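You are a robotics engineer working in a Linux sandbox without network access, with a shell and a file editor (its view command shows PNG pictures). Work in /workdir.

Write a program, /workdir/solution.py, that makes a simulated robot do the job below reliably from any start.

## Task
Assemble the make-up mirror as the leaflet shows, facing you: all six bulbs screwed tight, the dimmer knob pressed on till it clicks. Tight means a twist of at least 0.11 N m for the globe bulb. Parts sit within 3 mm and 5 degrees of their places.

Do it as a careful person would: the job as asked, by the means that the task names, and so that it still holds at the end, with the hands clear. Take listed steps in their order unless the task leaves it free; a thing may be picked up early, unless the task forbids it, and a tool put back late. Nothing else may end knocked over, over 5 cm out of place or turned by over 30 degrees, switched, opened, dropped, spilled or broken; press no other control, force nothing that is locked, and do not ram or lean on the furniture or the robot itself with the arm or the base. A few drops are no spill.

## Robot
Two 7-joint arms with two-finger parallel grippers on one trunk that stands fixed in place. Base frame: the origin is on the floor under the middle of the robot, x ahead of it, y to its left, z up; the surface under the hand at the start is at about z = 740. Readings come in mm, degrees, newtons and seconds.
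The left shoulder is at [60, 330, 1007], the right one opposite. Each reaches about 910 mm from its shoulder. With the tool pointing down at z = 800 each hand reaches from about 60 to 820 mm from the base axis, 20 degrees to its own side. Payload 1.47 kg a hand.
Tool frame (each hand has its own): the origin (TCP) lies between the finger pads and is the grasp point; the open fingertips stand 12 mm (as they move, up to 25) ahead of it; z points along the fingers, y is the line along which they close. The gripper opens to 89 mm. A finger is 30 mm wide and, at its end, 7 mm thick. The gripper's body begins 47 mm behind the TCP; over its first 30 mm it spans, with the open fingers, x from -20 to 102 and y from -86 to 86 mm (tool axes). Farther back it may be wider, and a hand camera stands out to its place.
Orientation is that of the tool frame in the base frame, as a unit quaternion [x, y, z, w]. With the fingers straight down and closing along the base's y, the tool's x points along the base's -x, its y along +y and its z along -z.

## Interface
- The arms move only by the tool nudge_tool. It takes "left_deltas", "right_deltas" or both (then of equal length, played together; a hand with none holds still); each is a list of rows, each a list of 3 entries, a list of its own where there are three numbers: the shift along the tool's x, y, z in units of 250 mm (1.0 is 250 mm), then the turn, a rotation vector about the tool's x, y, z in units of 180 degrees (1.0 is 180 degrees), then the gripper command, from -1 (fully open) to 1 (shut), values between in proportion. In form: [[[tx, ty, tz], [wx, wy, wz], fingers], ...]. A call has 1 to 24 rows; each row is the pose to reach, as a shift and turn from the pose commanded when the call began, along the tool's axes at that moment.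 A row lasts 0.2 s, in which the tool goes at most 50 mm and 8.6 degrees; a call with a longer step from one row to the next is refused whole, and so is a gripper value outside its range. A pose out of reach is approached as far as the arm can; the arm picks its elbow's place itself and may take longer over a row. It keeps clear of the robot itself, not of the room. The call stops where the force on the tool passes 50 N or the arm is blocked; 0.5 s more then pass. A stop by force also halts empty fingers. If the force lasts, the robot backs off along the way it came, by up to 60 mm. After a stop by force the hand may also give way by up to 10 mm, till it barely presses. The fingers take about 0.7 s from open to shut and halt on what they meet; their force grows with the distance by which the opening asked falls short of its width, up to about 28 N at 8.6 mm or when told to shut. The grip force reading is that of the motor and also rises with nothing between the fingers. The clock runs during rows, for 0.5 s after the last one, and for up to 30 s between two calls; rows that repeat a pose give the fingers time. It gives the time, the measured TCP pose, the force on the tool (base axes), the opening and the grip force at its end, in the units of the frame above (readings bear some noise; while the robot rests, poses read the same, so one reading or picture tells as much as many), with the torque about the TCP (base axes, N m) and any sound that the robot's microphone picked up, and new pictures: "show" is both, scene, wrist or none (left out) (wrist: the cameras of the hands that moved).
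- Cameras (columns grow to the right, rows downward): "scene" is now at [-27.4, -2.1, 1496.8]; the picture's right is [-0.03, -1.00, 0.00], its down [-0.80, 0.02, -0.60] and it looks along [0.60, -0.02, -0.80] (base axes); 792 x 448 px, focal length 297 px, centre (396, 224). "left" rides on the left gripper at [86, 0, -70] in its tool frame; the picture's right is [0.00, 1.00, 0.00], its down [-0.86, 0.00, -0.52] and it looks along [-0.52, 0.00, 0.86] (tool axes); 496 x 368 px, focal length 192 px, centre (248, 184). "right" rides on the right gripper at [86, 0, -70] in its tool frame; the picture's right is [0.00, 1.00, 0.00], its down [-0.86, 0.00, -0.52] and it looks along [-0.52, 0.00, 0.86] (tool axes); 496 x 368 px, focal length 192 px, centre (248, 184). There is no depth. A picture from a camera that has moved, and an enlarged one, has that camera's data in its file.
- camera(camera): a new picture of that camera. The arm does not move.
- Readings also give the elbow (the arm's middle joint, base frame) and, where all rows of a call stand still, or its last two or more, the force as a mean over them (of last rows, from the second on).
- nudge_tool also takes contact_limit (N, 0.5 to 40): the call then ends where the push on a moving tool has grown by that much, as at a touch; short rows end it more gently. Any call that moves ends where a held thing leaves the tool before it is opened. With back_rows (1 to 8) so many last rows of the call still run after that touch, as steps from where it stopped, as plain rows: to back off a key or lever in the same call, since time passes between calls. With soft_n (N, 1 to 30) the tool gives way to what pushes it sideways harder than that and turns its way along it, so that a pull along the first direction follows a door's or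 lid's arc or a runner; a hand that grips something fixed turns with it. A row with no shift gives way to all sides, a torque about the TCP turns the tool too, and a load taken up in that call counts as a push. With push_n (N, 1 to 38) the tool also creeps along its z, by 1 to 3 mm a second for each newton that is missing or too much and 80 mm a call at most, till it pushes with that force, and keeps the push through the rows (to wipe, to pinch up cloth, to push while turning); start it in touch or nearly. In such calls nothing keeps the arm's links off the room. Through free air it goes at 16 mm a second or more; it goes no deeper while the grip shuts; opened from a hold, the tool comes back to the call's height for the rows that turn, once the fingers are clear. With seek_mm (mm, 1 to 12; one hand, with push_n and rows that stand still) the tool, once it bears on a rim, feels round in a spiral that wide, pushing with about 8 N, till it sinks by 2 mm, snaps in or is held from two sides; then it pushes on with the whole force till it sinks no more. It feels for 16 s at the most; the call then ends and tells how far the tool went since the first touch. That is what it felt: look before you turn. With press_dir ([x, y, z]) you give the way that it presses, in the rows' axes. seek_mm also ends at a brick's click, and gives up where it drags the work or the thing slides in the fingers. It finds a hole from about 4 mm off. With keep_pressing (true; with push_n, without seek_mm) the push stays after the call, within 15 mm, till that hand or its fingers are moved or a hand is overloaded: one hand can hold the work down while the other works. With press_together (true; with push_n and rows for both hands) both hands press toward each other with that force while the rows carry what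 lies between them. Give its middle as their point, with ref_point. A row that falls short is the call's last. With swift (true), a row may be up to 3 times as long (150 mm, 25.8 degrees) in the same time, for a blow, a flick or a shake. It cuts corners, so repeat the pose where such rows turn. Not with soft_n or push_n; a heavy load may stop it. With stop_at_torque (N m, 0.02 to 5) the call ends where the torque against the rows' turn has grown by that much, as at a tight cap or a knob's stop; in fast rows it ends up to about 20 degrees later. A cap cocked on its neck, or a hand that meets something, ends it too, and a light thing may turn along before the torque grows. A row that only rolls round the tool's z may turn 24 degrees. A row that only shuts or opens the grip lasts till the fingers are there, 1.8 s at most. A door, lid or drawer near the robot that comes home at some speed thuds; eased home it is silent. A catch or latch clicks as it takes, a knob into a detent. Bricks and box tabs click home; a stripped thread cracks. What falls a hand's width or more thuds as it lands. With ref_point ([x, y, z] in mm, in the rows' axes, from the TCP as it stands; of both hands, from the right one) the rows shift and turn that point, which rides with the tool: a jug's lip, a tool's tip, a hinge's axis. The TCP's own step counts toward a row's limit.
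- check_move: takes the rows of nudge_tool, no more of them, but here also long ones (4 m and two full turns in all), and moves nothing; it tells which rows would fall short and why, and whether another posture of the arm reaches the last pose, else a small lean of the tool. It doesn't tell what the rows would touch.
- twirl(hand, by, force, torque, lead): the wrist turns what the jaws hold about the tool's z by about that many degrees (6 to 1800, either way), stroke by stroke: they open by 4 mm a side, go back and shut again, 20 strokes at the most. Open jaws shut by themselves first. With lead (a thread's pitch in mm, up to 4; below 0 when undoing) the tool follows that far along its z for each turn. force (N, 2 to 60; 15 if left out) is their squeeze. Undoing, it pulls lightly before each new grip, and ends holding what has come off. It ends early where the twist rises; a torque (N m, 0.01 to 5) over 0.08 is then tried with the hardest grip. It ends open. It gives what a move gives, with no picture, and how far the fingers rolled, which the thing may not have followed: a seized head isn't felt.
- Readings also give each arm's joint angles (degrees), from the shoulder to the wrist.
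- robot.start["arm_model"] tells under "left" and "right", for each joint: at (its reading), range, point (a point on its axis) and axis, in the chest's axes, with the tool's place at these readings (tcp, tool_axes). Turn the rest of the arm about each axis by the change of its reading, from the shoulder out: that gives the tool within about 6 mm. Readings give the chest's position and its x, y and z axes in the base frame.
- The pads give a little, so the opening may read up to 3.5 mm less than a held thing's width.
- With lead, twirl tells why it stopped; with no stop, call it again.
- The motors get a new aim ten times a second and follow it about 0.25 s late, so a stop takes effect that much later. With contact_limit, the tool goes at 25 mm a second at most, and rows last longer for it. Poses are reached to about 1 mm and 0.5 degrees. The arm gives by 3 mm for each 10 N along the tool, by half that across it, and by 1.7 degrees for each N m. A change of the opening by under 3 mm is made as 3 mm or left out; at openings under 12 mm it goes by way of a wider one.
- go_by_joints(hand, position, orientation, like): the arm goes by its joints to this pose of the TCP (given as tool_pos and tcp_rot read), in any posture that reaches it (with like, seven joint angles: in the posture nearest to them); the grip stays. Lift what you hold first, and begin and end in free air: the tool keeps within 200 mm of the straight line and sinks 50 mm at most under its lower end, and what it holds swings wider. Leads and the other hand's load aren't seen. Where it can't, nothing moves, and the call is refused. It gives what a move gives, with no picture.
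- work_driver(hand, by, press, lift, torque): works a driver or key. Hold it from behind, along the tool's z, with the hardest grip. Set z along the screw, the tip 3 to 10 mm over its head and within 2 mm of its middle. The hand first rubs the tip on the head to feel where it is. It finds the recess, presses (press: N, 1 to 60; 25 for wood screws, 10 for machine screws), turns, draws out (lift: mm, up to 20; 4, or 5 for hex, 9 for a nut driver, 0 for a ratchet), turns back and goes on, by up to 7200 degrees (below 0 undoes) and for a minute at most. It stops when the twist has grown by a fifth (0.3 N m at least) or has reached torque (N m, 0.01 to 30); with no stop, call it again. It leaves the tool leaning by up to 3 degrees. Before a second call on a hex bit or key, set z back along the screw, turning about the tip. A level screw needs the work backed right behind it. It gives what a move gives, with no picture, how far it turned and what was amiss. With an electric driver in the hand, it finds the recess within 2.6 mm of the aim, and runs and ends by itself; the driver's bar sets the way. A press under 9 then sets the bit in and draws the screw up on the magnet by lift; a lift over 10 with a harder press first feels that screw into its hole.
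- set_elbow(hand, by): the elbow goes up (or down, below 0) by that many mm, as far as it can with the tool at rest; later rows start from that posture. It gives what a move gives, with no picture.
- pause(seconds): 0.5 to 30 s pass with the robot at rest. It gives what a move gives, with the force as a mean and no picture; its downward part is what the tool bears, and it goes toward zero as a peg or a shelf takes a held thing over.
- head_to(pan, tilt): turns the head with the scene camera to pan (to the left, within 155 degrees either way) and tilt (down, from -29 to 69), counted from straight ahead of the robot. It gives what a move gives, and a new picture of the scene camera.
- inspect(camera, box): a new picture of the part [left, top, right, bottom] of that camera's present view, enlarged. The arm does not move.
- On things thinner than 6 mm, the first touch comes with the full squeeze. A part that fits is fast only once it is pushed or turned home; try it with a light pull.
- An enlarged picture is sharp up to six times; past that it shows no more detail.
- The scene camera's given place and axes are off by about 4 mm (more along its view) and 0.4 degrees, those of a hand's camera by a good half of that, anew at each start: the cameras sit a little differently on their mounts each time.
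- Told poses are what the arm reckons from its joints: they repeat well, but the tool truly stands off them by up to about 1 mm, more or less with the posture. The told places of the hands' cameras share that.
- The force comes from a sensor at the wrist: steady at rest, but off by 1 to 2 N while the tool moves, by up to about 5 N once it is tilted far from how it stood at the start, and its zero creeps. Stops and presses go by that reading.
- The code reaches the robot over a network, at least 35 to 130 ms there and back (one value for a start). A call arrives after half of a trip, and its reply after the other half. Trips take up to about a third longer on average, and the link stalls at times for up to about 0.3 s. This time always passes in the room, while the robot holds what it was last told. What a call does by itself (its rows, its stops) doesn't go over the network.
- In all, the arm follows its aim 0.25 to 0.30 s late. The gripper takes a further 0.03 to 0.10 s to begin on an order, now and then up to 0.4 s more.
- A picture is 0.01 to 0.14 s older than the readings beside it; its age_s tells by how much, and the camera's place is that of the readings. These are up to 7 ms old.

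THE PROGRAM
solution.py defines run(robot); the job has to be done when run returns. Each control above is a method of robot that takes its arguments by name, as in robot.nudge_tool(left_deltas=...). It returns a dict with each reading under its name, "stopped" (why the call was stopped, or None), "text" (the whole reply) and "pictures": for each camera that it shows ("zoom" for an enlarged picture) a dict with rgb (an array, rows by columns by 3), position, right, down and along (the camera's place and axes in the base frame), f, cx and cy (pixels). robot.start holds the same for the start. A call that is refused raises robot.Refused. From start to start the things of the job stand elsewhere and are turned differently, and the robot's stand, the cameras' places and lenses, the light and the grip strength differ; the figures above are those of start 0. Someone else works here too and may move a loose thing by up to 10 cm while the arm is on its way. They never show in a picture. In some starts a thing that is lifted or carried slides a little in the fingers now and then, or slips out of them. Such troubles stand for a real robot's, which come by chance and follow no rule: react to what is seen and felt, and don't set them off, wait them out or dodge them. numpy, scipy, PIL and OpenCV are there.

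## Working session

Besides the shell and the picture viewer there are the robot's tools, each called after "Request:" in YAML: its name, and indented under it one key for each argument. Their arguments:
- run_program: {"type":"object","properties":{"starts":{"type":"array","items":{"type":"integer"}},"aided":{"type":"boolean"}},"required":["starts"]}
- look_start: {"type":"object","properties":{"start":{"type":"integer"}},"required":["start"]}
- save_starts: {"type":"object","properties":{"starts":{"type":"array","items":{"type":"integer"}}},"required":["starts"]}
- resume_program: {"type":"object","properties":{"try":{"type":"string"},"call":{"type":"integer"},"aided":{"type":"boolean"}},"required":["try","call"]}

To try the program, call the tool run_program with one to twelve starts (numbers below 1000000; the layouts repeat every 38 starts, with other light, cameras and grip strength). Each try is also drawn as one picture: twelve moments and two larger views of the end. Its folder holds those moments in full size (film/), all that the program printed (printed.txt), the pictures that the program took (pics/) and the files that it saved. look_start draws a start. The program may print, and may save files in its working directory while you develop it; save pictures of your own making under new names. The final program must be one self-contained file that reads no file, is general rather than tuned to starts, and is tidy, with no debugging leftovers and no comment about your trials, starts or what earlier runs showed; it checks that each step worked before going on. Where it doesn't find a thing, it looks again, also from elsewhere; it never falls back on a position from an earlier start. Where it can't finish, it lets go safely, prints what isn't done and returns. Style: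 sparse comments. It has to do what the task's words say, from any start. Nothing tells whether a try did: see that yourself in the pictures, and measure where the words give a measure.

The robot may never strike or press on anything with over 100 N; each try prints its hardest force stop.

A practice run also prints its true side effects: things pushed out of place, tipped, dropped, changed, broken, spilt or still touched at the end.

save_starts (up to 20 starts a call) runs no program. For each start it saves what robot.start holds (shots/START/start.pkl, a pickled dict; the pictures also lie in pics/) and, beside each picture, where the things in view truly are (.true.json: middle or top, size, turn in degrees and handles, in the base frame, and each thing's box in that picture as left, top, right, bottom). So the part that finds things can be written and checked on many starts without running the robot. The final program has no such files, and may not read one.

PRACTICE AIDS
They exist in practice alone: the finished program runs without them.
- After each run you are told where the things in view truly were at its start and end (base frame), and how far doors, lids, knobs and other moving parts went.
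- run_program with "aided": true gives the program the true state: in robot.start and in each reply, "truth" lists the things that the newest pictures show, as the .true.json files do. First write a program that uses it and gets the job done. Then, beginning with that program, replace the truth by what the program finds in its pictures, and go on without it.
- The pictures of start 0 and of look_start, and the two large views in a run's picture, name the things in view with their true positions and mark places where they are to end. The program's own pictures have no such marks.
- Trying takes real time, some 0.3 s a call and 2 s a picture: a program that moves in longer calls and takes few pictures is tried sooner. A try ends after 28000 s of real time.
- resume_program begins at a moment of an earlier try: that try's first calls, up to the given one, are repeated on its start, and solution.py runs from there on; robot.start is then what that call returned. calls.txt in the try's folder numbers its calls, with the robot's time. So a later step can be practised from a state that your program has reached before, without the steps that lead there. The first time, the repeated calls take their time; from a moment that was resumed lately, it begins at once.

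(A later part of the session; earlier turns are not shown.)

```bash
cd /workdir && cat src/f_bench.py
```

```text
# ---------------------------------------------------------------- the bench

def leaning(point, tilt, toward, roll):
    """A pose at a point whose z points down, leaning toward a heading."""
    return shift(point) @ turn(Z, toward) @ turn(Y, 180 - tilt) @ turn(Z, roll)


class Bench:
    """The robot at its table: what stands where, and the ways to look, take and put."""

    def __init__(self, robot):
        self.robot, self.state = robot, robot.start
        self.room = Room({'mast': [(shift(-80, 0, 1100), (90, 70, 500), 0)],
                          'behind': [(shift(-768, 0, 1000), (500, 2000, 2000), 0)],
                          'table': [(shift(0, 0, TABLE - 500), (2000, 2000, 500), 0)]})
        self.left, self.right = self.arms = Arm(self, 'left'), Arm(self, 'right')
        self.left.other, self.right.other = self.right, self.left
        self.scene, self.table, self.calibrated = None, None, False
        self.places, self.fitted, self.seen, self.empty = {}, set(), set(), []
        self.count = self.setbacks = self.in_a_row = self.snaps = 0

    def call(self, name, **arguments):
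        self.state = {**self.state, **getattr(self.robot, name)(**arguments)}
        self.snaps += 'heard: snap' in self.state['text']
        return self.state

    def note(self, name, T):
        self.places[name] = T
        self.room.things[name] = [(T @ S, half, r) for S, half, r in SHAPES[name.split()[0]]]
        for part in self.fitted & set(SEATS) if name == 'foot' else ():
            self.note(part, T @ SEATS[part])

    def add(self, kind, T):
        self.count += 1
        self.note(f'{kind} {self.count}', T)
        return f'{kind} {self.count}'

    def forget(self, *names):
        for name in names:
            self.places.pop(name, None)
            self.room.things.pop(name, None)

    def loose(self, kind):
        return [name for name in self.places if name.startswith(kind) and name not in self.fitted]

    def missing(self, kind):
        return sum(name.startswith(kind) for name in self.places) < (6 if kind == 'bulb' else 1)

    def spot(self, name):
        return self.places[name][:3, 3]

    @property
    def bearer(self):
        """The arm that holds the frame, if any."""
        return next((arm for arm in self.arms if arm.held == 'frame'), None)

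    def arm_for(self, name):
        """The arm on whose side of the table a thing lies."""
        return self.left if self.spot(name)[1] > self.table[1] else self.right

    def free(self, point, *names):
        """Whether a point lies over the table and not over the large things."""
        areas = {'frame': (0, (96, 118)), 'foot': (0, (98, 55)), 'leaflet': (300, (305, 240))}
        return (abs(point[1] - self.table[1]) < TABLE_HALF - 15 and point[0] > self.table[0] - 40 and
                not any(within(self.places[n] @ shift(x, 0, 0), half, point) for n, (x, half) in areas.items()
                        if n in self.places and n not in names and self.places[n][2, 2] > .9))

    def screened(self, picture, point):
        """Whether the dish or the standing frame, which mirrors things, lies on the line of sight to a point."""
        way = point + unit(picture.pose[:3, 3] - point) * np.arange(-30, 600, 5)[:, None]
        screens = [('dish', (0, 0, -13), (18, 18, 18))]
        if 'frame' in self.fitted:
            screens.append(('frame', (0, 0, 30), (100, 122, 45)))
        return any((np.abs(apply(inv(self.places[name]), way) - middle) < half).all(1).any()
                   for name, middle, half in screens if name in self.places)

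    def on_foot(self, point):
        """Whether a point lies over the foot's plate and not over its block."""
        T = self.places.get('foot')
        return T is not None and within(T, (98, 55), point) and not within(T @ shift(SLOT), (40, 24), point)

    def on_frame(self, point):
        T = self.places.get('frame')
        return T is not None and T[2, 2] > .9 and within(T, (96, 118), point)

    def decoy(self, picture, point):
        """Whether a point is seen in line with one of the frame's sockets or with a place that proved empty."""
        sockets = list(apply(self.places['frame'], SOCKETS - 6 * Z)) if 'frame' in self.places else []
        return any(norm(picture.project(p) - picture.project(point)) < 16 * picture.scale(p)
                   for p in sockets + self.empty)

    def floor(self, point):
        if self.on_frame(point):
            return FRAME_TOP
        if self.on_foot(point):
            return FOOT_TOP
        if 'rest' in self.places and within(self.places['rest'] @ shift(0, -35, 0), (97, 157), point):
            return REST_TOP
        on_board = any(within(self.places[name], (110, 75), point) for name in self.loose('board'))
        return BOARD_TOP if on_board else TABLE

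    # -- the scene camera

    def find_walls(self):
        self.call('head_to', pan=0, tilt=52)
        self.scene = Camera(self, 'scene', lambda: np.eye(4))
        self.table = find_table(Picture(self.scene.lens, self.scene))
        x, y = self.table[:2]
        self.room.things['walls'] = [(shift(0, y - TABLE_HALF - 485, 1000), (2000, 500, 2000), 0),
                                     (shift(x + TABLE_DEPTH + 470, 0, 1000), (500, 2000, 2000), 0),
                                     (shift(x + 660, y + TABLE_HALF + 485, 1000), (500, 500, 2000), 0)]

    def survey(self):
        """Draws both arms back and notes everything that isn't fitted yet."""
        for arm in self.arms:
            arm.park()
        centre, reach = self.table + (330, 0, 0), 700
        picture = self.scene.overview([self.table + (x, y, 0) for x in (-30, 680) for y in (-570, 570)])
        if 'leaflet' not in self.places:
            self.room.things['cloth'] = find_cloth(picture, centre, reach)
            score, T = find_leaflet(picture, centre, 400)
            if score > .6:
                self.note('leaflet', T)
        if 'frame' not in self.fitted and not self.bearer:
            self.note_frame(picture, centre, reach)
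        self.note_foot(picture, centre, reach)
        self.note_boards(picture, centre, reach)
        if 'dish' in self.fitted and 'foot' in self.places:
            if match(picture, dish_outline, [self.places['dish']], 4)[0] < .25:
                self.fitted.remove('dish')
        for name in ROUND:
            if name not in self.fitted and not self.note_round(name, picture, centre, reach):
                self.forget(name)
        self.note_globes(picture, centre, reach)

    def note_frame(self, picture, centre, reach):
        """Finds the lying frame and, if it has shifted, its rest."""
        score, T = find_frame(picture, centre, reach, self.calibrated)
        if score < .5:
            return self.forget('frame')
        self.note('frame', T)
        rest = self.places.get('rest', T)
        if norm((T - rest)[:3, 3]) > 2.5:
            share, found = best(find_rest(picture, T, near) for near in (rest, flat(*T[:2, 3], FRAME_REST, yaw_of(T))))
            rest = found if share > .6 else rest
        self.note('rest', rest)

    def note_foot(self, picture, centre, reach):
        """Finds the foot, unless it still stands where it was put."""
        if 'foot' in self.fitted or 'frame' in self.fitted:
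            share, T = fit_foot(picture, self.places['foot'])
            if share > .4 and norm(T[:3, 3] - self.spot('foot')) < 4:
                return
        if 'frame' in self.fitted:
            guesses = [self.places['foot'] @ turn(Z, a) for a in range(-30, 31, 3)]
            share, T = fit_foot(picture, match(picture, foot_outline, guesses, 120, 4)[1])
            if share > .4:
                self.note('foot', T)
            return
        self.fitted.discard('foot')
        score, T = find_foot(picture, centre, reach, lambda p: self.free(p, 'foot'))
        if score > .5:
            self.note('foot', T)
        else:
            self.forget('foot')

    def note_boards(self, picture, centre, reach):
        rest = self.places.get('rest', shift(0, 0, 0)) @ shift(0, -35, 0)
        for _, T in find_boards(picture, centre, reach, lambda p: self.free(p) and not within(rest, (105, 165), p)):
            known = [name for name in self.loose('board') if norm(self.spot(name) - T[:3, 3]) < 150]
            if known:
                self.move_board(known[0], T @ turn(Z, 180 * (T[:3, 0] @ self.places[known[0]][:3, 0] < 0)))
            elif len(self.loose('board')) < 2:
                self.add('board', T)
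                for mouth in holders_on(picture, T):
                    self.add('holder', shift(mouth))

    def holders_of(self, board):
        """A board's holders, with their places on it."""
        T = self.places[board]
        return {name: apply(inv(T), self.spot(name))
                for name in self.loose('holder') if within(T, (110, 75), self.spot(name))}

    def move_board(self, board, T):
        for name, mouth in self.holders_of(board).items():
            self.note(name, shift(apply(T, mouth)))
        self.note(board, T)

    def note_round(self, name, picture, centre, reach):
        """Finds the knob or the dish on the table or, failing that, on the foot or the lying frame."""
        outline, height, grounds = ROUND[name][0], ROUND[name][3], [(level(centre, BOARD_TOP), reach, self.free)]
        for thing, top, span, over in (('foot', FOOT_TOP, 110, self.on_foot), ('frame', FRAME_TOP, 150, self.on_frame)):
            if thing in self.places:
                grounds.append((level(self.spot(thing), top), span, over))
        for ground, span, over in grounds:
            score, T = find_round(picture, name, ground, span, lambda p: over(p) and not self.decoy(picture, p))
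            if score > .6:
                T = shift(picture.on_plane(picture.project(T[:3, 3]), (self.floor(T[:3, 3]) + height) * Z))
                self.note(name, settle(picture, outline, T, 0)[1])
                return True
        return False

    def note_globes(self, picture, centre, reach):
        """Notes the bulbs in view, and keeps those that may be hidden while any are missing."""
        known = [self.places[name] for name in self.loose('bulb')]
        self.forget(*self.loose('bulb'))
        for score, T in find_globes(picture, centre, reach, self.free):
            point = T[:3, 3]
            if self.screened(picture, point) or score < .75 and fit_globe(self.scene.look(point, 30), point)[0] < .5:
                continue
            standing = picture.on_plane(picture.project(point), (BOARD_TOP + BULB_TIP) * Z)
            if all(norm((standing - self.spot(h))[:2]) > 12 for h in self.loose('holder')):
                standing = picture.on_plane(picture.project(point), (self.floor(point) + GLOBE) * Z)
            self.add('bulb', bulb_at(standing, -Z))
        for T in known:
            if self.missing('bulb') and all(norm(self.spot(name) - T[:3, 3]) > 35 for name in self.loose('bulb')):
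                self.add('bulb', T)

    # -- the hand cameras

    def calibrate(self, arm):
        """Finds how a hand's camera sits, from three views of the frame with the wrist rolled."""
        F = self.places['frame']
        middle = apply(F, 25 * Z)
        toward = yaw_of(pointing(middle, Z, middle - arm.chain.points[1]))
        ways = [(tilt, [leaning(middle, tilt, toward, roll + sense * d) @ shift(0, 0, -215) for d in (0, 100, 200)])
                for tilt in (0, 15, 30) for roll in range(0, 360, 60) for sense in (1, -1)]
        views = [(tilt / 10 + arm.strain(poses[0]), poses) for tilt, poses in ways]
        pictures = []
        first, second, _ = views[arm.reach(views)][1]
        for _ in range(3):
            if pictures:
                arm.roll(rotvec(inv(first) @ second)[2])
            pictures.append(arm.camera.look(apply(F, SOCKETS), 35))
        score, F = find_frame(pictures[0], middle, 110)
        arm.camera.mount = np.zeros(6)
        share = 0
        if score > .4:
            share, F = fit(pictures, frame_outline, F, (8, 8, .3, .1, .1, 2), 8, mount=(2.5, 2.5, 5, .25, .25, .25))
        if share < .65:
            arm.camera.mount = np.zeros(6)
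            raise Trouble(f'the {arm.side} camera does not see the frame well')
        self.note('frame', F)

    def hover(self, arm, point, distance=250, away=None):
        """Brings the hand's camera over a point."""
        toward = yaw_of(pointing(point, Z, point - arm.chain.points[1])) if away is None else away
        views = [(tilt / 12, leaning(point, tilt, toward, roll) @ shift(0, 0, -distance) @ inv(arm.camera.offset))
                 for tilt in ((0, 15, 30) if away is None else (20, 30)) for roll in range(0, 360, 30)]
        arm.reach([(cost + arm.strain(T), [T]) for cost, T in views], width=89)

    def look_round(self, arm, point, away=None, reach=125):
        """Looks down on a point and notes anew the loose things near it."""
        self.hover(arm, point, away=away)
        picture = arm.camera.look(point, reach + 25)
        for name in self.loose('board'):
            if norm(self.spot(name) - point) < reach + 110:
                self.check_board(arm, name, picture)
        for name in ROUND:
            if name in self.loose(name) and norm(self.spot(name) - point) < reach:
                self.note_round(name, picture, self.spot(name), 110)
        known = {name: self.places[name] for name in self.loose('bulb')}
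        self.forget(*[name for name, T in known.items() if norm((T[:3, 3] - point)[:2]) < reach - 30])
        for _, T in find_globes(picture, point, reach, self.free):
            share, centre = fit_globe(picture, T[:3, 3])
            if share < .5 or not -6 < centre[2] - TABLE - GLOBE < 60 or self.screened(picture, centre):
                continue
            close = arm.camera.look(centre, 48)
            centre = fit_globe(close, centre)[1]
            sure, T = True, bulb_at(centre, -Z)
            if not self.holder_under(centre):
                sure, T = find_base(close, centre, self.floor(centre))
            same = [name for name, K in known.items() if norm(K[:3, 3] - centre) < 30]
            name = same[0] if same else self.add('bulb', T)
            self.note(name, known[name] if name in self.seen and not sure else T)
            if sure:
                self.seen.add(name)
        return picture

    def check_board(self, arm, name, picture):
        """Follows a board, with its holders, to where a picture shows it past the fingers and the things on it."""
        T, fingers = self.places[name], hand_balls(arm.opening)
        eye, fingers = picture.eye(T), fingers[fingers[:, 2] > -70]
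        holders = [holder_outline(eye - mouth) + np.r_[mouth, np.zeros(9)] for mouth in self.holders_of(name).values()]
        rows = np.vstack([board_outline(eye)] + holders)
        covers = [(apply(arm.pose, sphere[:3]), sphere[3]) for sphere in fingers]
        covers += [(self.spot(thing), radius)
                   for kind, radius in (('bulb', GLOBE), ('knob', 15), ('dish', 32)) for thing in self.loose(kind)]
        for centre, radius in covers:
            sight, edges = apply(inv(T), centre) - eye, rows[:, :3] - eye
            rows = rows[norm(unit(edges) - unit(sight)) > radius / norm(sight) + 4 / norm(edges)]
        if len(picture.trace(rows, T)[0]) < 25:
            return
        for span, enough in ((10, .55), (45, .9)):
            guesses = T, match(picture, lambda eye: rows, [T @ turn(Z, a) for a in range(-3, 4)], span)[1]
            share, found = max((settle(picture, lambda eye: rows, guess) for guess in guesses),
                               key=lambda f: f[0] - .2 * norm(f[1][:3, 3] - T[:3, 3]) / span)
            if share > enough:
                return self.move_board(name, found)

    def holder_under(self, centre):
        mouth = centre - (BULB_TIP - 13) * Z
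        return next((name for name in self.loose('holder') if norm((self.spot(name) - mouth) / (13, 13, 6)) < 1), None)

    # -- taking and putting

    def roomy(self, poses, width, skip=(), up=(14, 30, 50)):
        """The least gap that the hand keeps on its ways to each of these poses: along its z, and from above."""
        poses = np.asarray(poses)
        lanes = [poses @ shift(0, 0, -back) for back in (0, 12, 25, 45, 70)] + [shift(0, 0, z) @ poses for z in up]
        gaps = np.full(len(poses), 200.)
        for lane in lanes:
            clear = gaps > 0
            gaps[clear] = np.minimum(gaps[clear], self.room.hand_clearance(lane[clear], hand_balls(width), skip))
        return gaps

    def grip_room(self, poses, size, name):
        """The least gap that the hand keeps as it comes to a thing and shuts on it."""
        return np.minimum(self.roomy(poses, size + 11), self.room.hand_clearance(poses, hand_balls(size), (name,)))

    def hidden(self, arm, poses, name):
        """Whether something stands between a thing and the hand's camera in each of these poses."""
        eyes = (poses @ arm.camera.offset)[:, :3, 3]
        sights = self.spot(name) + (eyes - self.spot(name))[:, None] * np.linspace(.1, .6, 9)[:, None]
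        skip = name, 'table', *self.loose('board'), *self.loose('holder'), *self.fitted & set(SEATS)
        return self.room.clearance(sights, 0, skip) < 9

    def take(self, arm, name, grasps, size, refit, view=48, square=False, spare=.5):
        """Grips a thing by the best of (cost, grasp in its own frame, poses it is to pass); gives that one's index."""
        width, T = size + 11, self.places[name]
        poses = T @ np.array([grasp[1] for grasp in grasps])
        gaps, blind = self.grip_room(poses, size, name), self.hidden(arm, poses @ shift(0, 0, -70), name)
        costs = arm.strain(poses) + np.where(gaps > spare, np.maximum(0, 4 - gaps), np.inf) + 5 * blind
        index = arm.reach([(c + cost, [P @ shift(0, 0, -70), P] + [S @ G for S in then or [shift(0, 0, 55) @ T]])
                           for c, P, (cost, G, then) in zip(costs, poses, grasps)], width=width)
        share, found = refit(arm.camera.look(T[:3, 3], view), T)
        if blind[index] and share < .6:
            found = T
        elif share < .45 or norm(found[:3, 3] - T[:3, 3]) > 14:
            self.seen.discard(name)
            raise Moved(f'the {name.split()[0]} is not where it was')
        self.note(name, found)
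        moved = found @ inv(T)
        P = (moved if square else shift(found[:3, 3] - T[:3, 3]) @ turn(Z, rotvec(moved)[2], T[:3, 3])) @ poses[index]
        arm.move(P @ shift(0, 0, -32))
        if arm.move(P, step=5, settle=1, contact_limit=5):
            if norm((P - arm.pose)[:3, 3]) > 4:
                raise Trouble(f'the fingers met something by the {name.split()[0]}')
            arm.move(shift(0, 0, 1.5) @ arm.pose, settle=1)
        if abs(arm.grip(0) - size + 1.5) > 4:
            arm.grip(width)
            raise Trouble(f'the fingers missed the {name.split()[0]}')
        arm.held, arm.grasp, arm.source = name, inv(found) @ arm.pose, found
        self.forget(name)
        return index

    def lift(self, arm):
        """Lifts the held thing, at first slanting away from what overhangs it."""
        def way(aside):
            return [shift(aside + up * Z) @ arm.pose for up in (13, 55)]

        def gap(aside):
            return min(0, self.room.hand_clearance(between([arm.pose, *way(aside)], 5, 8)[1:], arm.balls()).min())

        asides = [0 * Z] + [14 * spoke for spoke in spokes(8) if not self.holder_under(arm.load[:3, 3])]
        arm.move(*way(max(asides, key=lambda aside: gap(aside) - norm(aside) / 7)), step=20, settle=1)

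    def check_hold(self, arm, size, refit):
        """Looks how the held thing sits in the fingers."""
        picture = arm.camera.look(arm.load[:3, 3], size / 2 + 28)
        share, T = refit(picture, arm.load)
        if arm.held in ROUND and (share < .7 or norm((T - arm.load)[:3, 3]) > 2):
            slid = [refit(picture, arm.pose @ shift(x, 0, z) @ inv(arm.grasp))
                    for x in (-5, 0, 5) for z in range(-6, 7, 3)]
            share, T = max(slid, key=lambda f: f[0] - .008 * norm((f[1] - arm.load)[:3, 3]))
        if abs(arm.opening - size + 1.5) > 5:
            raise Slipped(f'the {arm.held.split()[0]} left the fingers')
        if share > .45:
            arm.grasp = inv(T) @ arm.pose
        if share > .7 and arm.held.startswith('bulb'):
            self.centre(arm)

    def centre(self, arm):
        """Trims the camera's mount by a held globe, which lies midway between the fingers."""
        off = .7 * np.clip(inv(arm.grasp)[1, 3], -1, 1)
        arm.camera.mount = arm.camera.mount + off * np.array([-1.62, 0, 0, 0, .31, 0])
        arm.grasp = arm.grasp @ shift(0, off, 0)

    def release(self, arm, width, back=65):
        name, T = arm.held, arm.load
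        arm.grip(width)
        arm.held = None
        self.note(name, T)
        arm.move(arm.pose @ shift(0, 0, -back), step=25)
```

```bash
cd /workdir && cat dev/ed.py dev/e25.py dev/e26.py dev/dbg.py dev/mk.sh dev/t48.py dev/sims.sh; ls; ls tries 2>/dev/null | tail -20
```

```text
def sub(f, a, b, n=1):
    f = f if '/' in f else __import__('glob').glob(f'/workdir/src/{f}_*.py')[0]
    s = open(f).read(); assert s.count(a) >= 1, (f, a[:60]); assert n != 1 or s.count(a) == 1, (f, a[:60], s.count(a)); open(f, 'w').write(s.replace(a, b))
def span(f, a, b, new):
    f = f if '/' in f else __import__('glob').glob(f'/workdir/src/{f}_*.py')[0]
    s = open(f).read(); assert s.count(a) == 1, (a, s.count(a)); i = s.index(a); j = s.index(b, i) if b else len(s); open(f, 'w').write(s[:i] + new + s[j:])
def run(robot):
    job = begin(robot, '/workdir/runs/046_start424/state_c115.pkl'); job.calls = 115
    for a in job.arms: a.width = a.opening
    job.survey()
    go(job, lambda j: 'dish' in j.fitted)
s = open('/workdir/dev/e21.py').read(); exec(s[:s.index('def faults')])
def run(robot):
    rng = np.random.default_rng(int(abs(robot.start['left_tool_pos'][0] * 1000 + robot.start['right_tool_pos'][1] * 10)))
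    def fumble(j, arm):
        name = arm.held
        if name not in ROUND or arm.load[2, 2] < .9 or N.get(name, 0) >= 2: return
        N[name] = N.get(name, 0) + 1
        where = rng.choice(['seat', 'frame', 'way', 'here'])
        seat = (j.places['foot'] @ SEATS[name])[:3, 3]
        p = {'seat': seat + (*rng.normal(0, 8, 2), 60), 'frame': apply(j.places['frame'], (rng.uniform(-40, 40), rng.uniform(20, 90), 85)),
             'way': level(seat * .5 + arm.load[:3, 3] * .5, TABLE + 125), 'here': arm.load[:3, 3] + 15 * Z}[where]
        lean = rng.choice([0, 25, 45, 45]); print('@@ FAULT', name, where, lean, _f(p)); _b.print('FAULT', name, where, lean)
        poses = [shift(p) @ turn(heading(h), lean) @ turn(Z, y) @ arm.grasp for h in range(0, 360, 45) for y in range(0, 360, 60)]
        arm.reach([(arm.strain(P) + (0 if j.room.hand_clearance([P], hand_balls(89))[0] > 6 else np.inf), [P]) for P in poses]); drop(arm)
    hook(Bench, 'lift', after=fumble)
    go(begin(robot), lambda j: 'dish' in j.fitted)


# ---- development only
import time as _time, pickle as _pickle, builtins as _b, os as _os, traceback as _tb
np.set_printoptions(precision=2, suppress=True, linewidth=200)
_LOG = None if _os.environ.get('FAKE') else open('log.txt', 'w')
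def print(*a, **k):
    if a and str(a[0]).startswith('Setback'):
        e = __import__('sys').exc_info()[1]
        if not isinstance(e, Trouble): _b.print('BUG', _tb.format_exc()[-900:], file=_LOG); _b.print('BUG', repr(e))
        _b.print(*a)
    _b.print(*a, **k, file=_LOG, flush=True)
def _f(v, d=1): return '[' + ' '.join(f'{x:.{d}f}' for x in v) + ']'
def _call(job, name, **k):
    try: r = getattr(job.robot, name)(**k)
    except job.robot.Refused as e: print('REFUSED', name, _f(k.get('like', []), 0), e); raise
    job.state = r = {**job.state, **r}; job.calls = getattr(job, 'calls', 0) + 1; job.snaps += 'heard: snap' in r['text']
    for t in r.get('truth') or []:
        if name in ('inspect', 'camera'): job.__dict__.setdefault('truths', []).append((job.calls, t))
    if name in ('inspect', 'camera'):
        if k['camera'] != 'scene' and name == 'inspect' and _os.environ.get('CAMLOG', ''):
            print('   cam', _f((inv(getattr(job, k['camera']).pose) @ camera_pose(r['pictures']['zoom']))[:3, 3], 2))
        return r
    h = k.get('hand') or ('left' if 'left_deltas' in k else 'right' if 'right_deltas' in k else getattr(job, '_h', 'left'))
    job._h = h
    extra = [l for l in r['text'].split('\n') if not l.startswith(('t:', 'left_', 'right_', 'chest', 'head pan', 'truth', 'left joints', 'right joints'))]
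    o = ' '.join(f'{a}={b}' for a, b in k.items() if a not in ('left_deltas', 'right_deltas', 'hand', 'position', 'orientation', 'like', 'press_dir', 'ref_point'))
    n = len(k.get(h + '_deltas', []))
    if 'like' in k: o += f"like={_f(k['like'], 0)} off={np.abs(np.array(k['like']) - r[h + '_joint angles']).max():.0f}"
    print(f"#{job.calls} t={r['t']} {name[:4]}{n or ''} {h[0].upper()} {o} p={_f(r[h+'_tool_pos'])} F={_f(r[h+'_contact_force'])} T={_f(r[h+'_torque'],2)} op={r[h+'_opening']} q={_f(r[h+'_joint angles'],0)}", ' | '.join(extra)[:300])
    return r
Bench.call = _call
def _wrap(cls, name, after=None, quiet=False):
    f = getattr(cls, name)
    def g(self, *a, **k):
        quiet or print(f'>> {name}', *[x.side if isinstance(x, Arm) else x for x in a if isinstance(x, (str, Arm))]); t = _time.process_time()
        try: r = f(self, *a, **k)
        except Trouble as e: print(f'!! {name}: {e}'); raise
        if after: after(self, r, *a)
        return r
    setattr(cls, name, g)
def tcentre(name, T):
    k = name.split()[0]
    return apply(T, {'bulb': (0, 0, 10.7), 'knob': (0, 0, -9), 'dish': (0, 0, -13), 'foot': (0, 0, 27), 'frame': (0, -31, 8), 'board': (0, 0, 2.5)}[k])
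def versus(job, name, T, tag=''):
    """compares a pose with the newest truth"""
    key = {'bulb': 'globe', 'frame': 'mirror frame'}.get(name.split()[0], name.split()[0]); c = tcentre(name, T)
    L = [(n, t) for n, t in getattr(job, 'truths', [])[-150:] if key in t['name']]
    if not L: return
    near = [(n, t) for n, t in L if norm(np.array(t['centre']) - c) < 25] or L
    n, t = max(near, key=lambda x: (x[0], -norm(np.array(x[1]['centre']) - c)))
    tilt = angle(T[:3, 2], -Z if key == 'globe' else Z)
    print(f"   {tag} {name} at {_f(c)} err {_f(c - t['centre'])} yaw {yaw_of(T):.1f}/{t['yaw']} tilt {tilt:.1f}/{t['tilt']} (#{n})")
def _places(job, r, *a):
    for n, T in job.places.items():
        if n.split()[0] in ('bulb', 'knob', 'dish', 'foot', 'frame') and n not in job.fitted and (not a or norm(T[:3, 3] - a[1]) < 150): versus(job, n, T)
_wrap(Bench, 'survey', _places); _wrap(Bench, 'look_round', _places)
_wrap(Bench, 'calibrate', lambda j, r, arm: (print('   mount', arm.camera.mount), versus(j, 'frame', j.places['frame'])))
_wrap(Bench, 'take', lambda j, r, arm, *a: print('   grasp', _f(inv(arm.grasp)[:3, 3]), 'axis', _f(arm.grasp[2, :3], 2), 'tool', _f(arm.pose[:3, 2], 2)))
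_wrap(Job, 'look_at_foot', lambda j, r, *a: versus(j, 'foot', r))
_wrap(Bench, 'check_hold', lambda j, r, arm, *a: (print('   grasp', _f(inv(arm.grasp)[:3, 3]), 'axis', _f(arm.grasp[2, :3], 2)), versus(j, arm.held, arm.load)))
_wrap(Job, 'see_round', lambda j, r, arm, name, *a: (print('   upright', r, 'axis', _f(j.places[name][:3, 2], 2)), versus(j, name, j.places[name])))
for _n in ('tip_round', 'stand_bulb', 'turn_foot', 'install_knob', 'press_knob', 'install_dish', 'install_frame', 'lay_frame', 'reseat_frame', 'raise_frame', 'hand_over', 'insert_frame', 'install_bulb', 'clear_hand', 'set_down', 'search'):
    if hasattr(Job, _n): _wrap(Job, _n)
def save(job, tag):
    S = {k: v for k, v in job.__dict__.items() if not callable(v) and k not in ('robot', 'left', 'right', 'arms', 'scene', 'room', 'truths', 'state')}
    D = dict(S=S, things=job.room.things, start=job.first, lens=job.scene.lens, smount=job.scene.mount, state={k: v for k, v in job.state.items() if k != 'pictures'},
             arms=[dict(mount=a.camera.mount, **{k: v for k, v in a.__dict__.items() if k not in ('job', 'room', 'chain', 'camera', 'other')}) for a in job.arms])
    S.pop('first'); _pickle.dump(D, open(f'state_{tag}.pkl', 'wb')); print(f'== saved {tag} at call {job.calls}')
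def begin(robot, path=None):
    if not path:
        job = Job(robot); job.first = robot.start; return job
    D = _pickle.load(open(path, 'rb')); now = robot.start
    class R:
        start, Refused = D['start'], robot.Refused
        def __getattr__(s, n): return getattr(robot, n)
    job = Job(R()); job.first = D['start']; job.state = {**D['state'], **now, 'pictures': {'scene': D['lens']}}
    job.scene = Camera(job, 'scene', lambda: np.eye(4)); job.scene.mount = D['smount']; job.__dict__.update(D['S']); job.room.things = D['things']
    for a, d in zip(job.arms, D['arms']): a.camera.mount = d.pop('mount'); a.__dict__.update(d)
    return job
def steps(job, *names):
    try:
        for n in names: getattr(job, n)(); save(job, n)
    except Exception:
        print(_tb.format_exc()[-700:]); _b.print('FAILED', _tb.format_exc()[-100:]); save(job, 'failed'); return True
def _show(name, f):
    def after(j, r, *a): print(f'   {name}:', f(j, r, *a))
    _wrap(Job, name, after, True)
_show('check_bulb', lambda j, r, arm: f"grasp {_f(inv(arm.grasp)[:3, 3], 2)} axis {_f(arm.grasp[2, :3], 3)}")
_show('see_socket', lambda j, r, arm, k: f"{k} {_f(r[:3, 3])} z {_f(r[:3, 2], 3)} vs seat {_f(apply(inv(j.places['foot'] @ SEATS['frame'] @ shift(SOCKETS[k])), r[:3, 3]))}")
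_show('face_socket', lambda j, r, *a: r)
_show('standing_out', lambda j, r, *a: f'{r:.1f}')
_show('start_thread', lambda j, r, *a: r)
_show('regrip', lambda j, r, arm, k, *a: f"idle {r:.3f} turned {j.turned[k]:.0f} at {_f(j.spot(lit(k)))}")
_show('tighten', lambda j, r, arm, k, *a: f"turned {j.turned[k]:.0f}")
_show('check_frame', lambda j, r, arm, *a: (versus(j, 'frame', r), f"grasp {_f(arm.grasp[:3, 3])} {_f(rotvec(arm.grasp))}")[1])
def _next(job, _f0=Job.next_step):
    step = _f0(job)
    if step and job.scene and hasattr(job, 'first'): save(job, f'c{job.calls}')
    if 'knob' in job.fitted: versus(job, 'knob', job.places['knob'])
    if getattr(job, 'until', None) and job.until(job): raise KeyboardInterrupt
    return step
Job.next_step = _next
def go(job, until=None):
    job.until = until
    try:
        job.work(); job.finish()
    except KeyboardInterrupt: pass
    except Exception:
        print(_tb.format_exc()[-1200:]); _b.print('CRASH', _tb.format_exc()[-150:]); save(job, 'failed')
    _b.print('setbacks', job.setbacks, 'fitted', len(job.fitted), 'tight', len(job.tight), 'cpu', int(_time.process_time()))
_show('frame_lean', lambda j, r: (versus(j, 'frame', j.places['foot'] @ SEATS['frame']), versus(j, 'foot', j.places['foot']), f'{r:.2f}')[2])
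_wrap(Job, 'right_frame')
cd /workdir; cat src/*.py dev/dbg.py dev/$1.py > solution.py; python3 -c "import ast;ast.parse(open('solution.py').read())"
exec(open('/workdir/dev/ad.py').read())
def first(run): return begin(Dummy(), sorted(glob.glob(f'/workdir/runs/{run}/state_c*.pkl'))[0])
cases = []
for run, truth in (('050_start505', (710, -21, 778)), ('050_start501', (575, 47, 778))):
    j = first(run); pm = picmap(run); L = open(f'/workdir/runs/{run}/log.txt').read().split('\n')
    for i, l in enumerate(L):
        if l.startswith('!! see_round: the dish'):
            m = next(m for q in L[i::-1] if (m := re.match(r'\s+dish at \[(.*?)\].*#(\d+)', q))); side = next(q.split()[2] for q in L[i::-1] if q.startswith('>> see_round'))
            c = int(m[2]); c = c + 1 if c + 1 in pm else c
            while c + 1 in pm and json.load(open(pm[c + 1].replace('.png', '.json')))['position'][2] < 1200: c += 1
            P = Picture(s := shot(pm[c]), getattr(j, side).camera); P.rgb = s['rgb']; cases.append((run, c, P, np.array(m[1].split(), float), np.array(truth)))
ims = []
for run, c, P, spot, truth in cases[::2]:
    s, K = find_resting(P, 'dish', level(spot, 760)); U = way_up(P, 'dish', K)
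    T = shift(level(K[:3, 3], 786)); a = fit_dish(P, T); t = time.process_time()
    b = best(fit_dish(P, match(P, dish_outline, [shift(0, 0, 5) @ T @ turn(spoke, 16, -13 * Z)], 8, 1)[1]) for spoke in spokes(8))
    print(run, c, f'{s:.2f} {K[2,2]:.0f} {U[2,2]:.0f} flat {a[0]:.2f} perched {b[0]:.2f} tilt {angle(b[1][:3, 2], Z):.0f}', apply(b[1], -13 * Z) - truth, f'{time.process_time() - t:.1f}s')
    ims.append(draw(P, [(dish_outline, b[1])], 1))
sheet(ims[:6], 3)
for run, c, name, P, T in upright()[:24]:
    if name == 'dish':
        T = shift(T[:3, 3]); a = fit_dish(P, T); b = best(fit_dish(P, match(P, dish_outline, [shift(0, 0, 5) @ T @ turn(spoke, 16, -13 * Z)], 8, 1)[1]) for spoke in spokes(8))
        print(f'{a[0]:.2f} {b[0]:.2f} {angle(b[1][:3, 2], Z):.0f}', end=' | ')
# usage: sims.sh seeds...  (two at a time)
cd /workdir; echo "$@" | tr ' ' '\n' | xargs -P 2 -n 1 python3 dev/sim.py 2>&1 | cut -c1-330 | grep -v '^ *$' | awk '{k=$0; sub(/\([0-9]+ /,"(",k)} k!=p && k!=pp {print} {pp=p; p=k}'
dev
pics
runs
shots
solution.py
src
start0
v
```

```bash
cd /workdir && cat src/e_find.py | sed -n 1,140p; grep -n "def fit_dish" -A14 src/*.py; grep -n "def settle" -A14 src/*.py; grep -n "def best" -A5 src/*.py; grep -n "def spokes" -A5 src/*.py
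```

```text
# ---------------------------------------------------------------- finding things

def best(found):
    return max(found, key=lambda f: f[0], default=(0, None))


def spun(point, yaws, anchor=(0, 0, 0)):
    return [shift(point) @ turn(Z, yaw) @ shift(np.negative(anchor)) for yaw in yaws]


def within(T, half, points):
    return (np.abs(apply(inv(T), points)[..., :2]) < half).all(-1)


def level(point, z):
    return np.array([point[0], point[1], z])


def settle(picture, outline, T, yaw=2):
    """Refines the pose of something that stands level at a known height."""
    return fit([picture], outline, T, (5, 5, .3, .05, .05, yaw), 4)


def find_table(picture):
    """The middle of the table's front edge."""
    point = np.array([280, 0, TABLE])
    for way in (Y, X, Y):
        guesses = [point + s * way for s in range(-260, 261, 3)]
        point = max(guesses, key=lambda p: evidence(picture, table_outline, shift(p)))
    return point


def find_cloth(picture, centre, reach):
    """Boxes round large pink heaps."""
    points, layers, seen = picture.from_above(level(centre, TABLE + 20), reach, 8)
    pink = layers @ np.float32(PINK)
    count, labels = cv2.connectedComponents(((pink > np.median(pink[seen]) + .45) & seen).astype('u1'))
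    heaps = [points[labels == i] for i in range(1, count) if (labels == i).sum() > 130]
    return [(shift((h.min(0) + h.max(0)) / 2), (*np.ptp(h, axis=0)[:2] / 2, 50), 0) for h in heaps]


def find_frame(picture, centre, reach, askew=False):
    spots = blobs(picture, GOLD, 9, level(centre, FRAME_REST + 19), reach + 120, 20)
    layout, guesses = SOCKETS * [1, 1, 0], []
    for a in spots:
        for b in spots[np.abs(norm(spots - a) - 90) < 8]:
            yaw = np.degrees(np.arctan2(*(a - b)[1::-1])) - 90
            for socket in layout[:4]:
                T = spun(level(a, FRAME_REST), [yaw], socket)[0]
                misses = norm(apply(T, layout)[:, None, :2] - spots[:, :2]).min(1)
                guesses.append((np.exp(-(misses / 10) ** 2).sum(), T))
    score, T = best(match(picture, frame_outline, [T @ turn(Z, a) for a in (-2, 0, 2)], 8)
                    for _, T in sorted(guesses, key=lambda g: -g[0])[:6])
    if T is None:
        return score, T
    T = settle(picture, frame_outline, T)[1]
    if askew and score < .7:
        poses = [T @ motion((0, 0, sink, a, b, c))
                 for sink in (0, -20) for a in (-8, 0, 8) for b in (-9, 0, 9) for c in range(-9, 10, 3)]
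        tries = sorted((match(picture, frame_outline, [P], 12) for P in poses), key=lambda f: -f[0])[:4]
        A = best(fit([picture], frame_outline, P, (8, 8, 15, 5, 5, 3), 8) for _, P in tries)[1]
        score, T = best([(score + .05, T), (match(picture, frame_outline, [A], 2)[0], A)])
    return score, best((match(picture, tongue_outline, [F], 2)[0], F) for F in (T, T @ turn(Z, 180)))[1]


def find_rest(picture, frame, near):
    """Finds the frame's rest near a pose, by the edges that the frame leaves in view."""
    for span in (30, 6):
        rows, eye = rest_outline(picture.eye(near)), picture.eye(frame)
        points = apply(inv(frame) @ near, rows[:, :3])
        crossing = points + (eye - points) * (points[:, 2:] / (points[:, 2:] - eye[2]))
        rows = rows[~within(np.eye(4), (101, 123), crossing) & ~within(shift(0, -151, 0), (28, 36), crossing)]
        near = match(picture, lambda eye: rows, [near @ turn(Z, a) for a in range(-6, 7)], span)[1]
    return settle(picture, lambda eye: rows, near)


def find_foot(picture, centre, reach, free):
    spots = [p for p in blobs(picture, GOLD, 20, level(centre, TABLE + 42), reach + 30, 12) if free(p)][:4]
    score, T = best(match(picture, foot_outline, spun(p, range(0, 360, 10), SLOT - 12 * Z), 16, 4) for p in spots)
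    if T is None:
        return score, T
    score, T = match(picture, foot_outline, [T @ turn(Z, a) for a in range(-8, 9, 2)], 8)
    return score, settle(picture, foot_outline, T)[1]


def find_boards(picture, centre, reach, free):
    found = []
    for p in [p for p in blobs(picture, DARK, 60, level(centre, BOARD_TOP), reach, 12) if free(p)][:5]:
        score, T = match(picture, board_outline, spun(p, range(-90, 90, 6)), 60, 6)
        for span, cell in ((45, 3), (8, 2)):
            score, T = match(picture, board_outline, [T @ turn(Z, a) for a in range(-4, 5, 2)], span, cell)
        if score > .52:
            found.append((score, settle(picture, board_outline, T)[1]))
    return distinct(found, 140)[:2]


def holders_on(picture, board):
    """The three holders' mouths, whichever way round the board lies."""
    def score(places):
        return sum(match(picture, holder_outline, [shift(p)], 2, 1)[0] for p in places)
    return max((apply(board, HOLDERS * [a, b, 1]) for a in (1, -1) for b in (1, -1)), key=score)


def find_leaflet(picture, centre, reach):
    T = best(match(picture, leaflet_outline, spun(level(centre, TABLE) + (x, y, 0), range(-24, 25, 4)), 48, 8)
             for x in range(0, reach, 100) for y in range(-reach, reach + 1, 100))[1]
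    return match(picture, leaflet_outline, [T @ turn(Z, a) for a in range(-4, 5)], 16)


def find_round(picture, name, ground, reach, free):
    """Finds the knob or the dish round a point of the ground: (score, the pose that it would have if upright)."""
    outline, kind, radius, height = ROUND[name]
    spots = [p for p in blobs(picture, kind, radius, ground + (height - 3) * Z, reach, 16) if free(p)][:6]
    cell = min(2, 3 / picture.scale(ground))
    score, T = best(match(picture, outline, [shift(p + 3 * Z)], .7 * radius, cell) for p in spots)
    if score < .6 and spots:
        score, T = best(find_resting(picture, name, level(p, ground[2])) for p in spots)
        return score - .1, shift(level(apply(T, -height / 2 * Z), ground[2] + height))
    return score, T


def find_resting(picture, name, ground):
    """How the knob or the dish rests at a point of the ground, going by its outline alone: (score, pose)."""
    reach, cell, found = .8 * ROUND[name][2], min(2, 3 / picture.scale(ground)), []
    for lean in (0, 90, 180) if name == 'knob' else (0, 180):
        outline, guesses = resting_outline(name, lean), spun(ground, range(0, 360, 12) if lean == 90 else (0,))
        T = settle(picture, outline, match(picture, outline, guesses, reach, cell)[1], 6)[1]
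        found.append((match(picture, outline, [T], 0, cell)[0], T @ resting(name, lean)))
    return best(found)


def way_up(picture, name, T):
    """Tells the ends apart: by the dish's inner rim, by the knob's pointer or by the groove under its top."""
    def likeness(K):
        if K[2, 2] < -.7:
            return .55
        if name == 'dish':
            return match(picture, lambda eye: ring(0 * Z, 24.2, ANY, 32), [K], 6, 1)[0]
src/e_find.py:260:def fit_dish(picture, T):
src/e_find.py-261-    return fit([picture], dish_outline, T, (3, 3, 1.5, 3, 3, 0), 4)
src/e_find.py-262-
src/e_find.py-263-
src/e_find.py-264-def fit_knob(picture, T):
src/e_find.py-265-    guesses = T, match(picture, chamfer_outline, [T], 9, .6)[1]
src/e_find.py-266-    share, T = best(fit([picture], chamfer_outline, guess, (3, 3, 1, 1.5, 1.5, 0), 1.5) for guess in guesses)
src/e_find.py-267-    return share, pointer_yaw(picture, T)
src/e_find.py:21:def settle(picture, outline, T, yaw=2):
src/e_find.py-22-    """Refines the pose of something that stands level at a known height."""
src/e_find.py-23-    return fit([picture], outline, T, (5, 5, .3, .05, .05, yaw), 4)
src/e_find.py-24-
src/e_find.py-25-
src/e_find.py-26-def find_table(picture):
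src/e_find.py-27-    """The middle of the table's front edge."""
src/e_find.py-28-    point = np.array([280, 0, TABLE])
src/e_find.py-29-    for way in (Y, X, Y):
src/e_find.py-30-        guesses = [point + s * way for s in range(-260, 261, 3)]
src/e_find.py-31-        point = max(guesses, key=lambda p: evidence(picture, table_outline, shift(p)))
src/e_find.py-32-    return point
src/e_find.py-33-
src/e_find.py-34-
src/e_find.py-35-def find_cloth(picture, centre, reach):
src/e_find.py:5:def best(found):
src/e_find.py-6-    return max(found, key=lambda f: f[0], default=(0, None))
src/e_find.py-7-
src/e_find.py-8-
src/e_find.py-9-def spun(point, yaws, anchor=(0, 0, 0)):
src/e_find.py-10-    return [shift(point) @ turn(Z, yaw) @ shift(np.negative(anchor)) for yaw in yaws]
src/c_picture.py:134:def spokes(n):
src/c_picture.py-135-    a = np.arange(n) * 2 * np.pi / n
src/c_picture.py-136-    return np.c_[np.cos(a), np.sin(a), np.zeros(n)]
src/c_picture.py-137-
src/c_picture.py-138-
src/c_picture.py-139-def line(a, b, out, kind, n=6):
```

```bash
cd /workdir && for r in 050_start505 050_start501 050_start496 050_start504; do echo == $r; ls runs/$r/state_c*.pkl | sed 's/.*state_//' | tr '\n' ' '; echo; grep -n "Setback\|FAULT\|== saved" runs/$r/log.txt | head -24; done
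```

```text
== 050_start505
c1074.pkl c1089.pkl c114.pkl c1171.pkl c1186.pkl c1285.pkl c1302.pkl c1401.pkl c1418.pkl c143.pkl c165.pkl c202.pkl c221.pkl c303.pkl c319.pkl c400.pkl c415.pkl c496.pkl c511.pkl c56.pkl c593.pkl c608.pkl c689.pkl c704.pkl c785.pkl c800.pkl c86.pkl c881.pkl c896.pkl c978.pkl c993.pkl 
61:== saved c56 at call 56
97:== saved c86 at call 86
115:@@ FAULT knob frame 0 [514.0 -65.2 866.0]
120:Setback: injected drop.
137:== saved c114 at call 114
156:@@ FAULT knob here 25 [515.9 -62.7 878.2]
161:Setback: injected drop.
179:== saved c143 at call 143
214:== saved c165 at call 165
242:@@ FAULT dish seat 45 [709.5 -15.2 845.8]
248:Setback: injected drop.
265:== saved c202 at call 202
278:Setback: the dish is not where it was.
292:== saved c221 at call 221
374:== saved c303 at call 303
384:Setback: the dish is not where it was.
398:== saved c319 at call 319
479:== saved c400 at call 400
489:Setback: the dish is not where it was.
503:== saved c415 at call 415
584:== saved c496 at call 496
594:Setback: the dish is not where it was.
608:== saved c511 at call 511
690:== saved c593 at call 593
== 050_start501
c115.pkl c142.pkl c166.pkl c181.pkl c255.pkl c272.pkl c358.pkl c372.pkl c456.pkl c470.pkl c51.pkl c545.pkl c562.pkl c645.pkl c659.pkl c67.pkl c743.pkl c757.pkl c92.pkl 
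61:== saved c51 at call 51
81:== saved c67 at call 67
100:@@ FAULT knob frame 45 [432.4 97.8 866.0]
105:Setback: injected drop.
122:== saved c92 at call 92
139:@@ FAULT knob way 45 [509.4 37.3 865.0]
144:Setback: injected drop.
162:== saved c115 at call 115
202:== saved c142 at call 142
220:@@ FAULT dish seat 45 [582.3 78.3 845.8]
225:Setback: injected drop.
241:== saved c166 at call 166
253:Setback: the dish is not where it was.
267:== saved c181 at call 181
346:== saved c255 at call 255
360:Setback: the dish is not where it was.
374:== saved c272 at call 272
456:Setback: no dish is to be seen.
472:== saved c358 at call 358
483:Setback: the dish is not where it was.
497:== saved c372 at call 372
576:Setback: no dish is to be seen.
592:== saved c456 at call 456
603:Setback: the dish is not where it was.
== 050_start496
c177.pkl c183.pkl c198.pkl c212.pkl c224.pkl c241.pkl c252.pkl c269.pkl c283.pkl c295.pkl c312.pkl c324.pkl c341.pkl c347.pkl c361.pkl c372.pkl c389.pkl c395.pkl c409.pkl c420.pkl c437.pkl c443.pkl c457.pkl c469.pkl c486.pkl c497.pkl c513.pkl c519.pkl c52.pkl c533.pkl c544.pkl c561.pkl c567.pkl c580.pkl c586.pkl c600.pkl c612.pkl c629.pkl c635.pkl c649.pkl c661.pkl c678.pkl c68.pkl c684.pkl c698.pkl c704.pkl c98.pkl 
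59:== saved c52 at call 52
79:== saved c68 at call 68
103:@@ FAULT knob way 45 [530.5 -163.7 865.0]
108:Setback: injected drop.
124:== saved c98 at call 98
205:@@ FAULT knob seat 45 [519.3 -43.6 838.7]
212:Setback: injected drop.
230:== saved c177 at call 177
242:== saved c183 at call 183
256:Setback: the knob is hemmed in.
272:== saved c198 at call 198
285:Setback: the knob is hemmed in.
300:== saved c212 at call 212
318:== saved c224 at call 224
334:Setback: the knob is hemmed in.
349:== saved c241 at call 241
366:== saved c252 at call 252
382:Setback: the knob is hemmed in.
398:== saved c269 at call 269
411:Setback: the knob is hemmed in.
426:== saved c283 at call 283
443:== saved c295 at call 295
459:Setback: the knob is hemmed in.
474:== saved c312 at call 312
== 050_start504
c118.pkl c129.pkl c151.pkl c163.pkl c184.pkl c196.pkl c217.pkl c229.pkl c250.pkl c262.pkl c284.pkl c296.pkl c317.pkl c329.pkl c350.pkl c362.pkl c383.pkl c395.pkl c416.pkl c428.pkl c449.pkl c461.pkl c483.pkl c49.pkl c495.pkl c516.pkl c528.pkl c549.pkl c561.pkl c582.pkl c594.pkl c616.pkl c628.pkl c649.pkl c65.pkl c661.pkl c682.pkl c694.pkl c715.pkl c727.pkl c749.pkl c760.pkl c781.pkl c793.pkl c814.pkl c826.pkl c847.pkl c859.pkl c881.pkl c96.pkl 
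62:== saved c49 at call 49
82:== saved c65 at call 65
108:@@ FAULT knob way 45 [477.1 -122.6 865.0]
113:Setback: injected drop.
130:== saved c96 at call 96
158:== saved c118 at call 118
169:Setback: the knob is hemmed in.
185:== saved c129 at call 129
212:== saved c151 at call 151
223:Setback: the knob is hemmed in.
239:== saved c163 at call 163
265:== saved c184 at call 184
276:Setback: the knob is hemmed in.
292:== saved c196 at call 196
318:== saved c217 at call 217
329:Setback: the knob is hemmed in.
345:== saved c229 at call 229
372:== saved c250 at call 250
383:Setback: the knob is hemmed in.
399:== saved c262 at call 262
426:== saved c284 at call 284
438:Setback: the knob is hemmed in.
454:== saved c296 at call 296
480:== saved c317 at call 317
```

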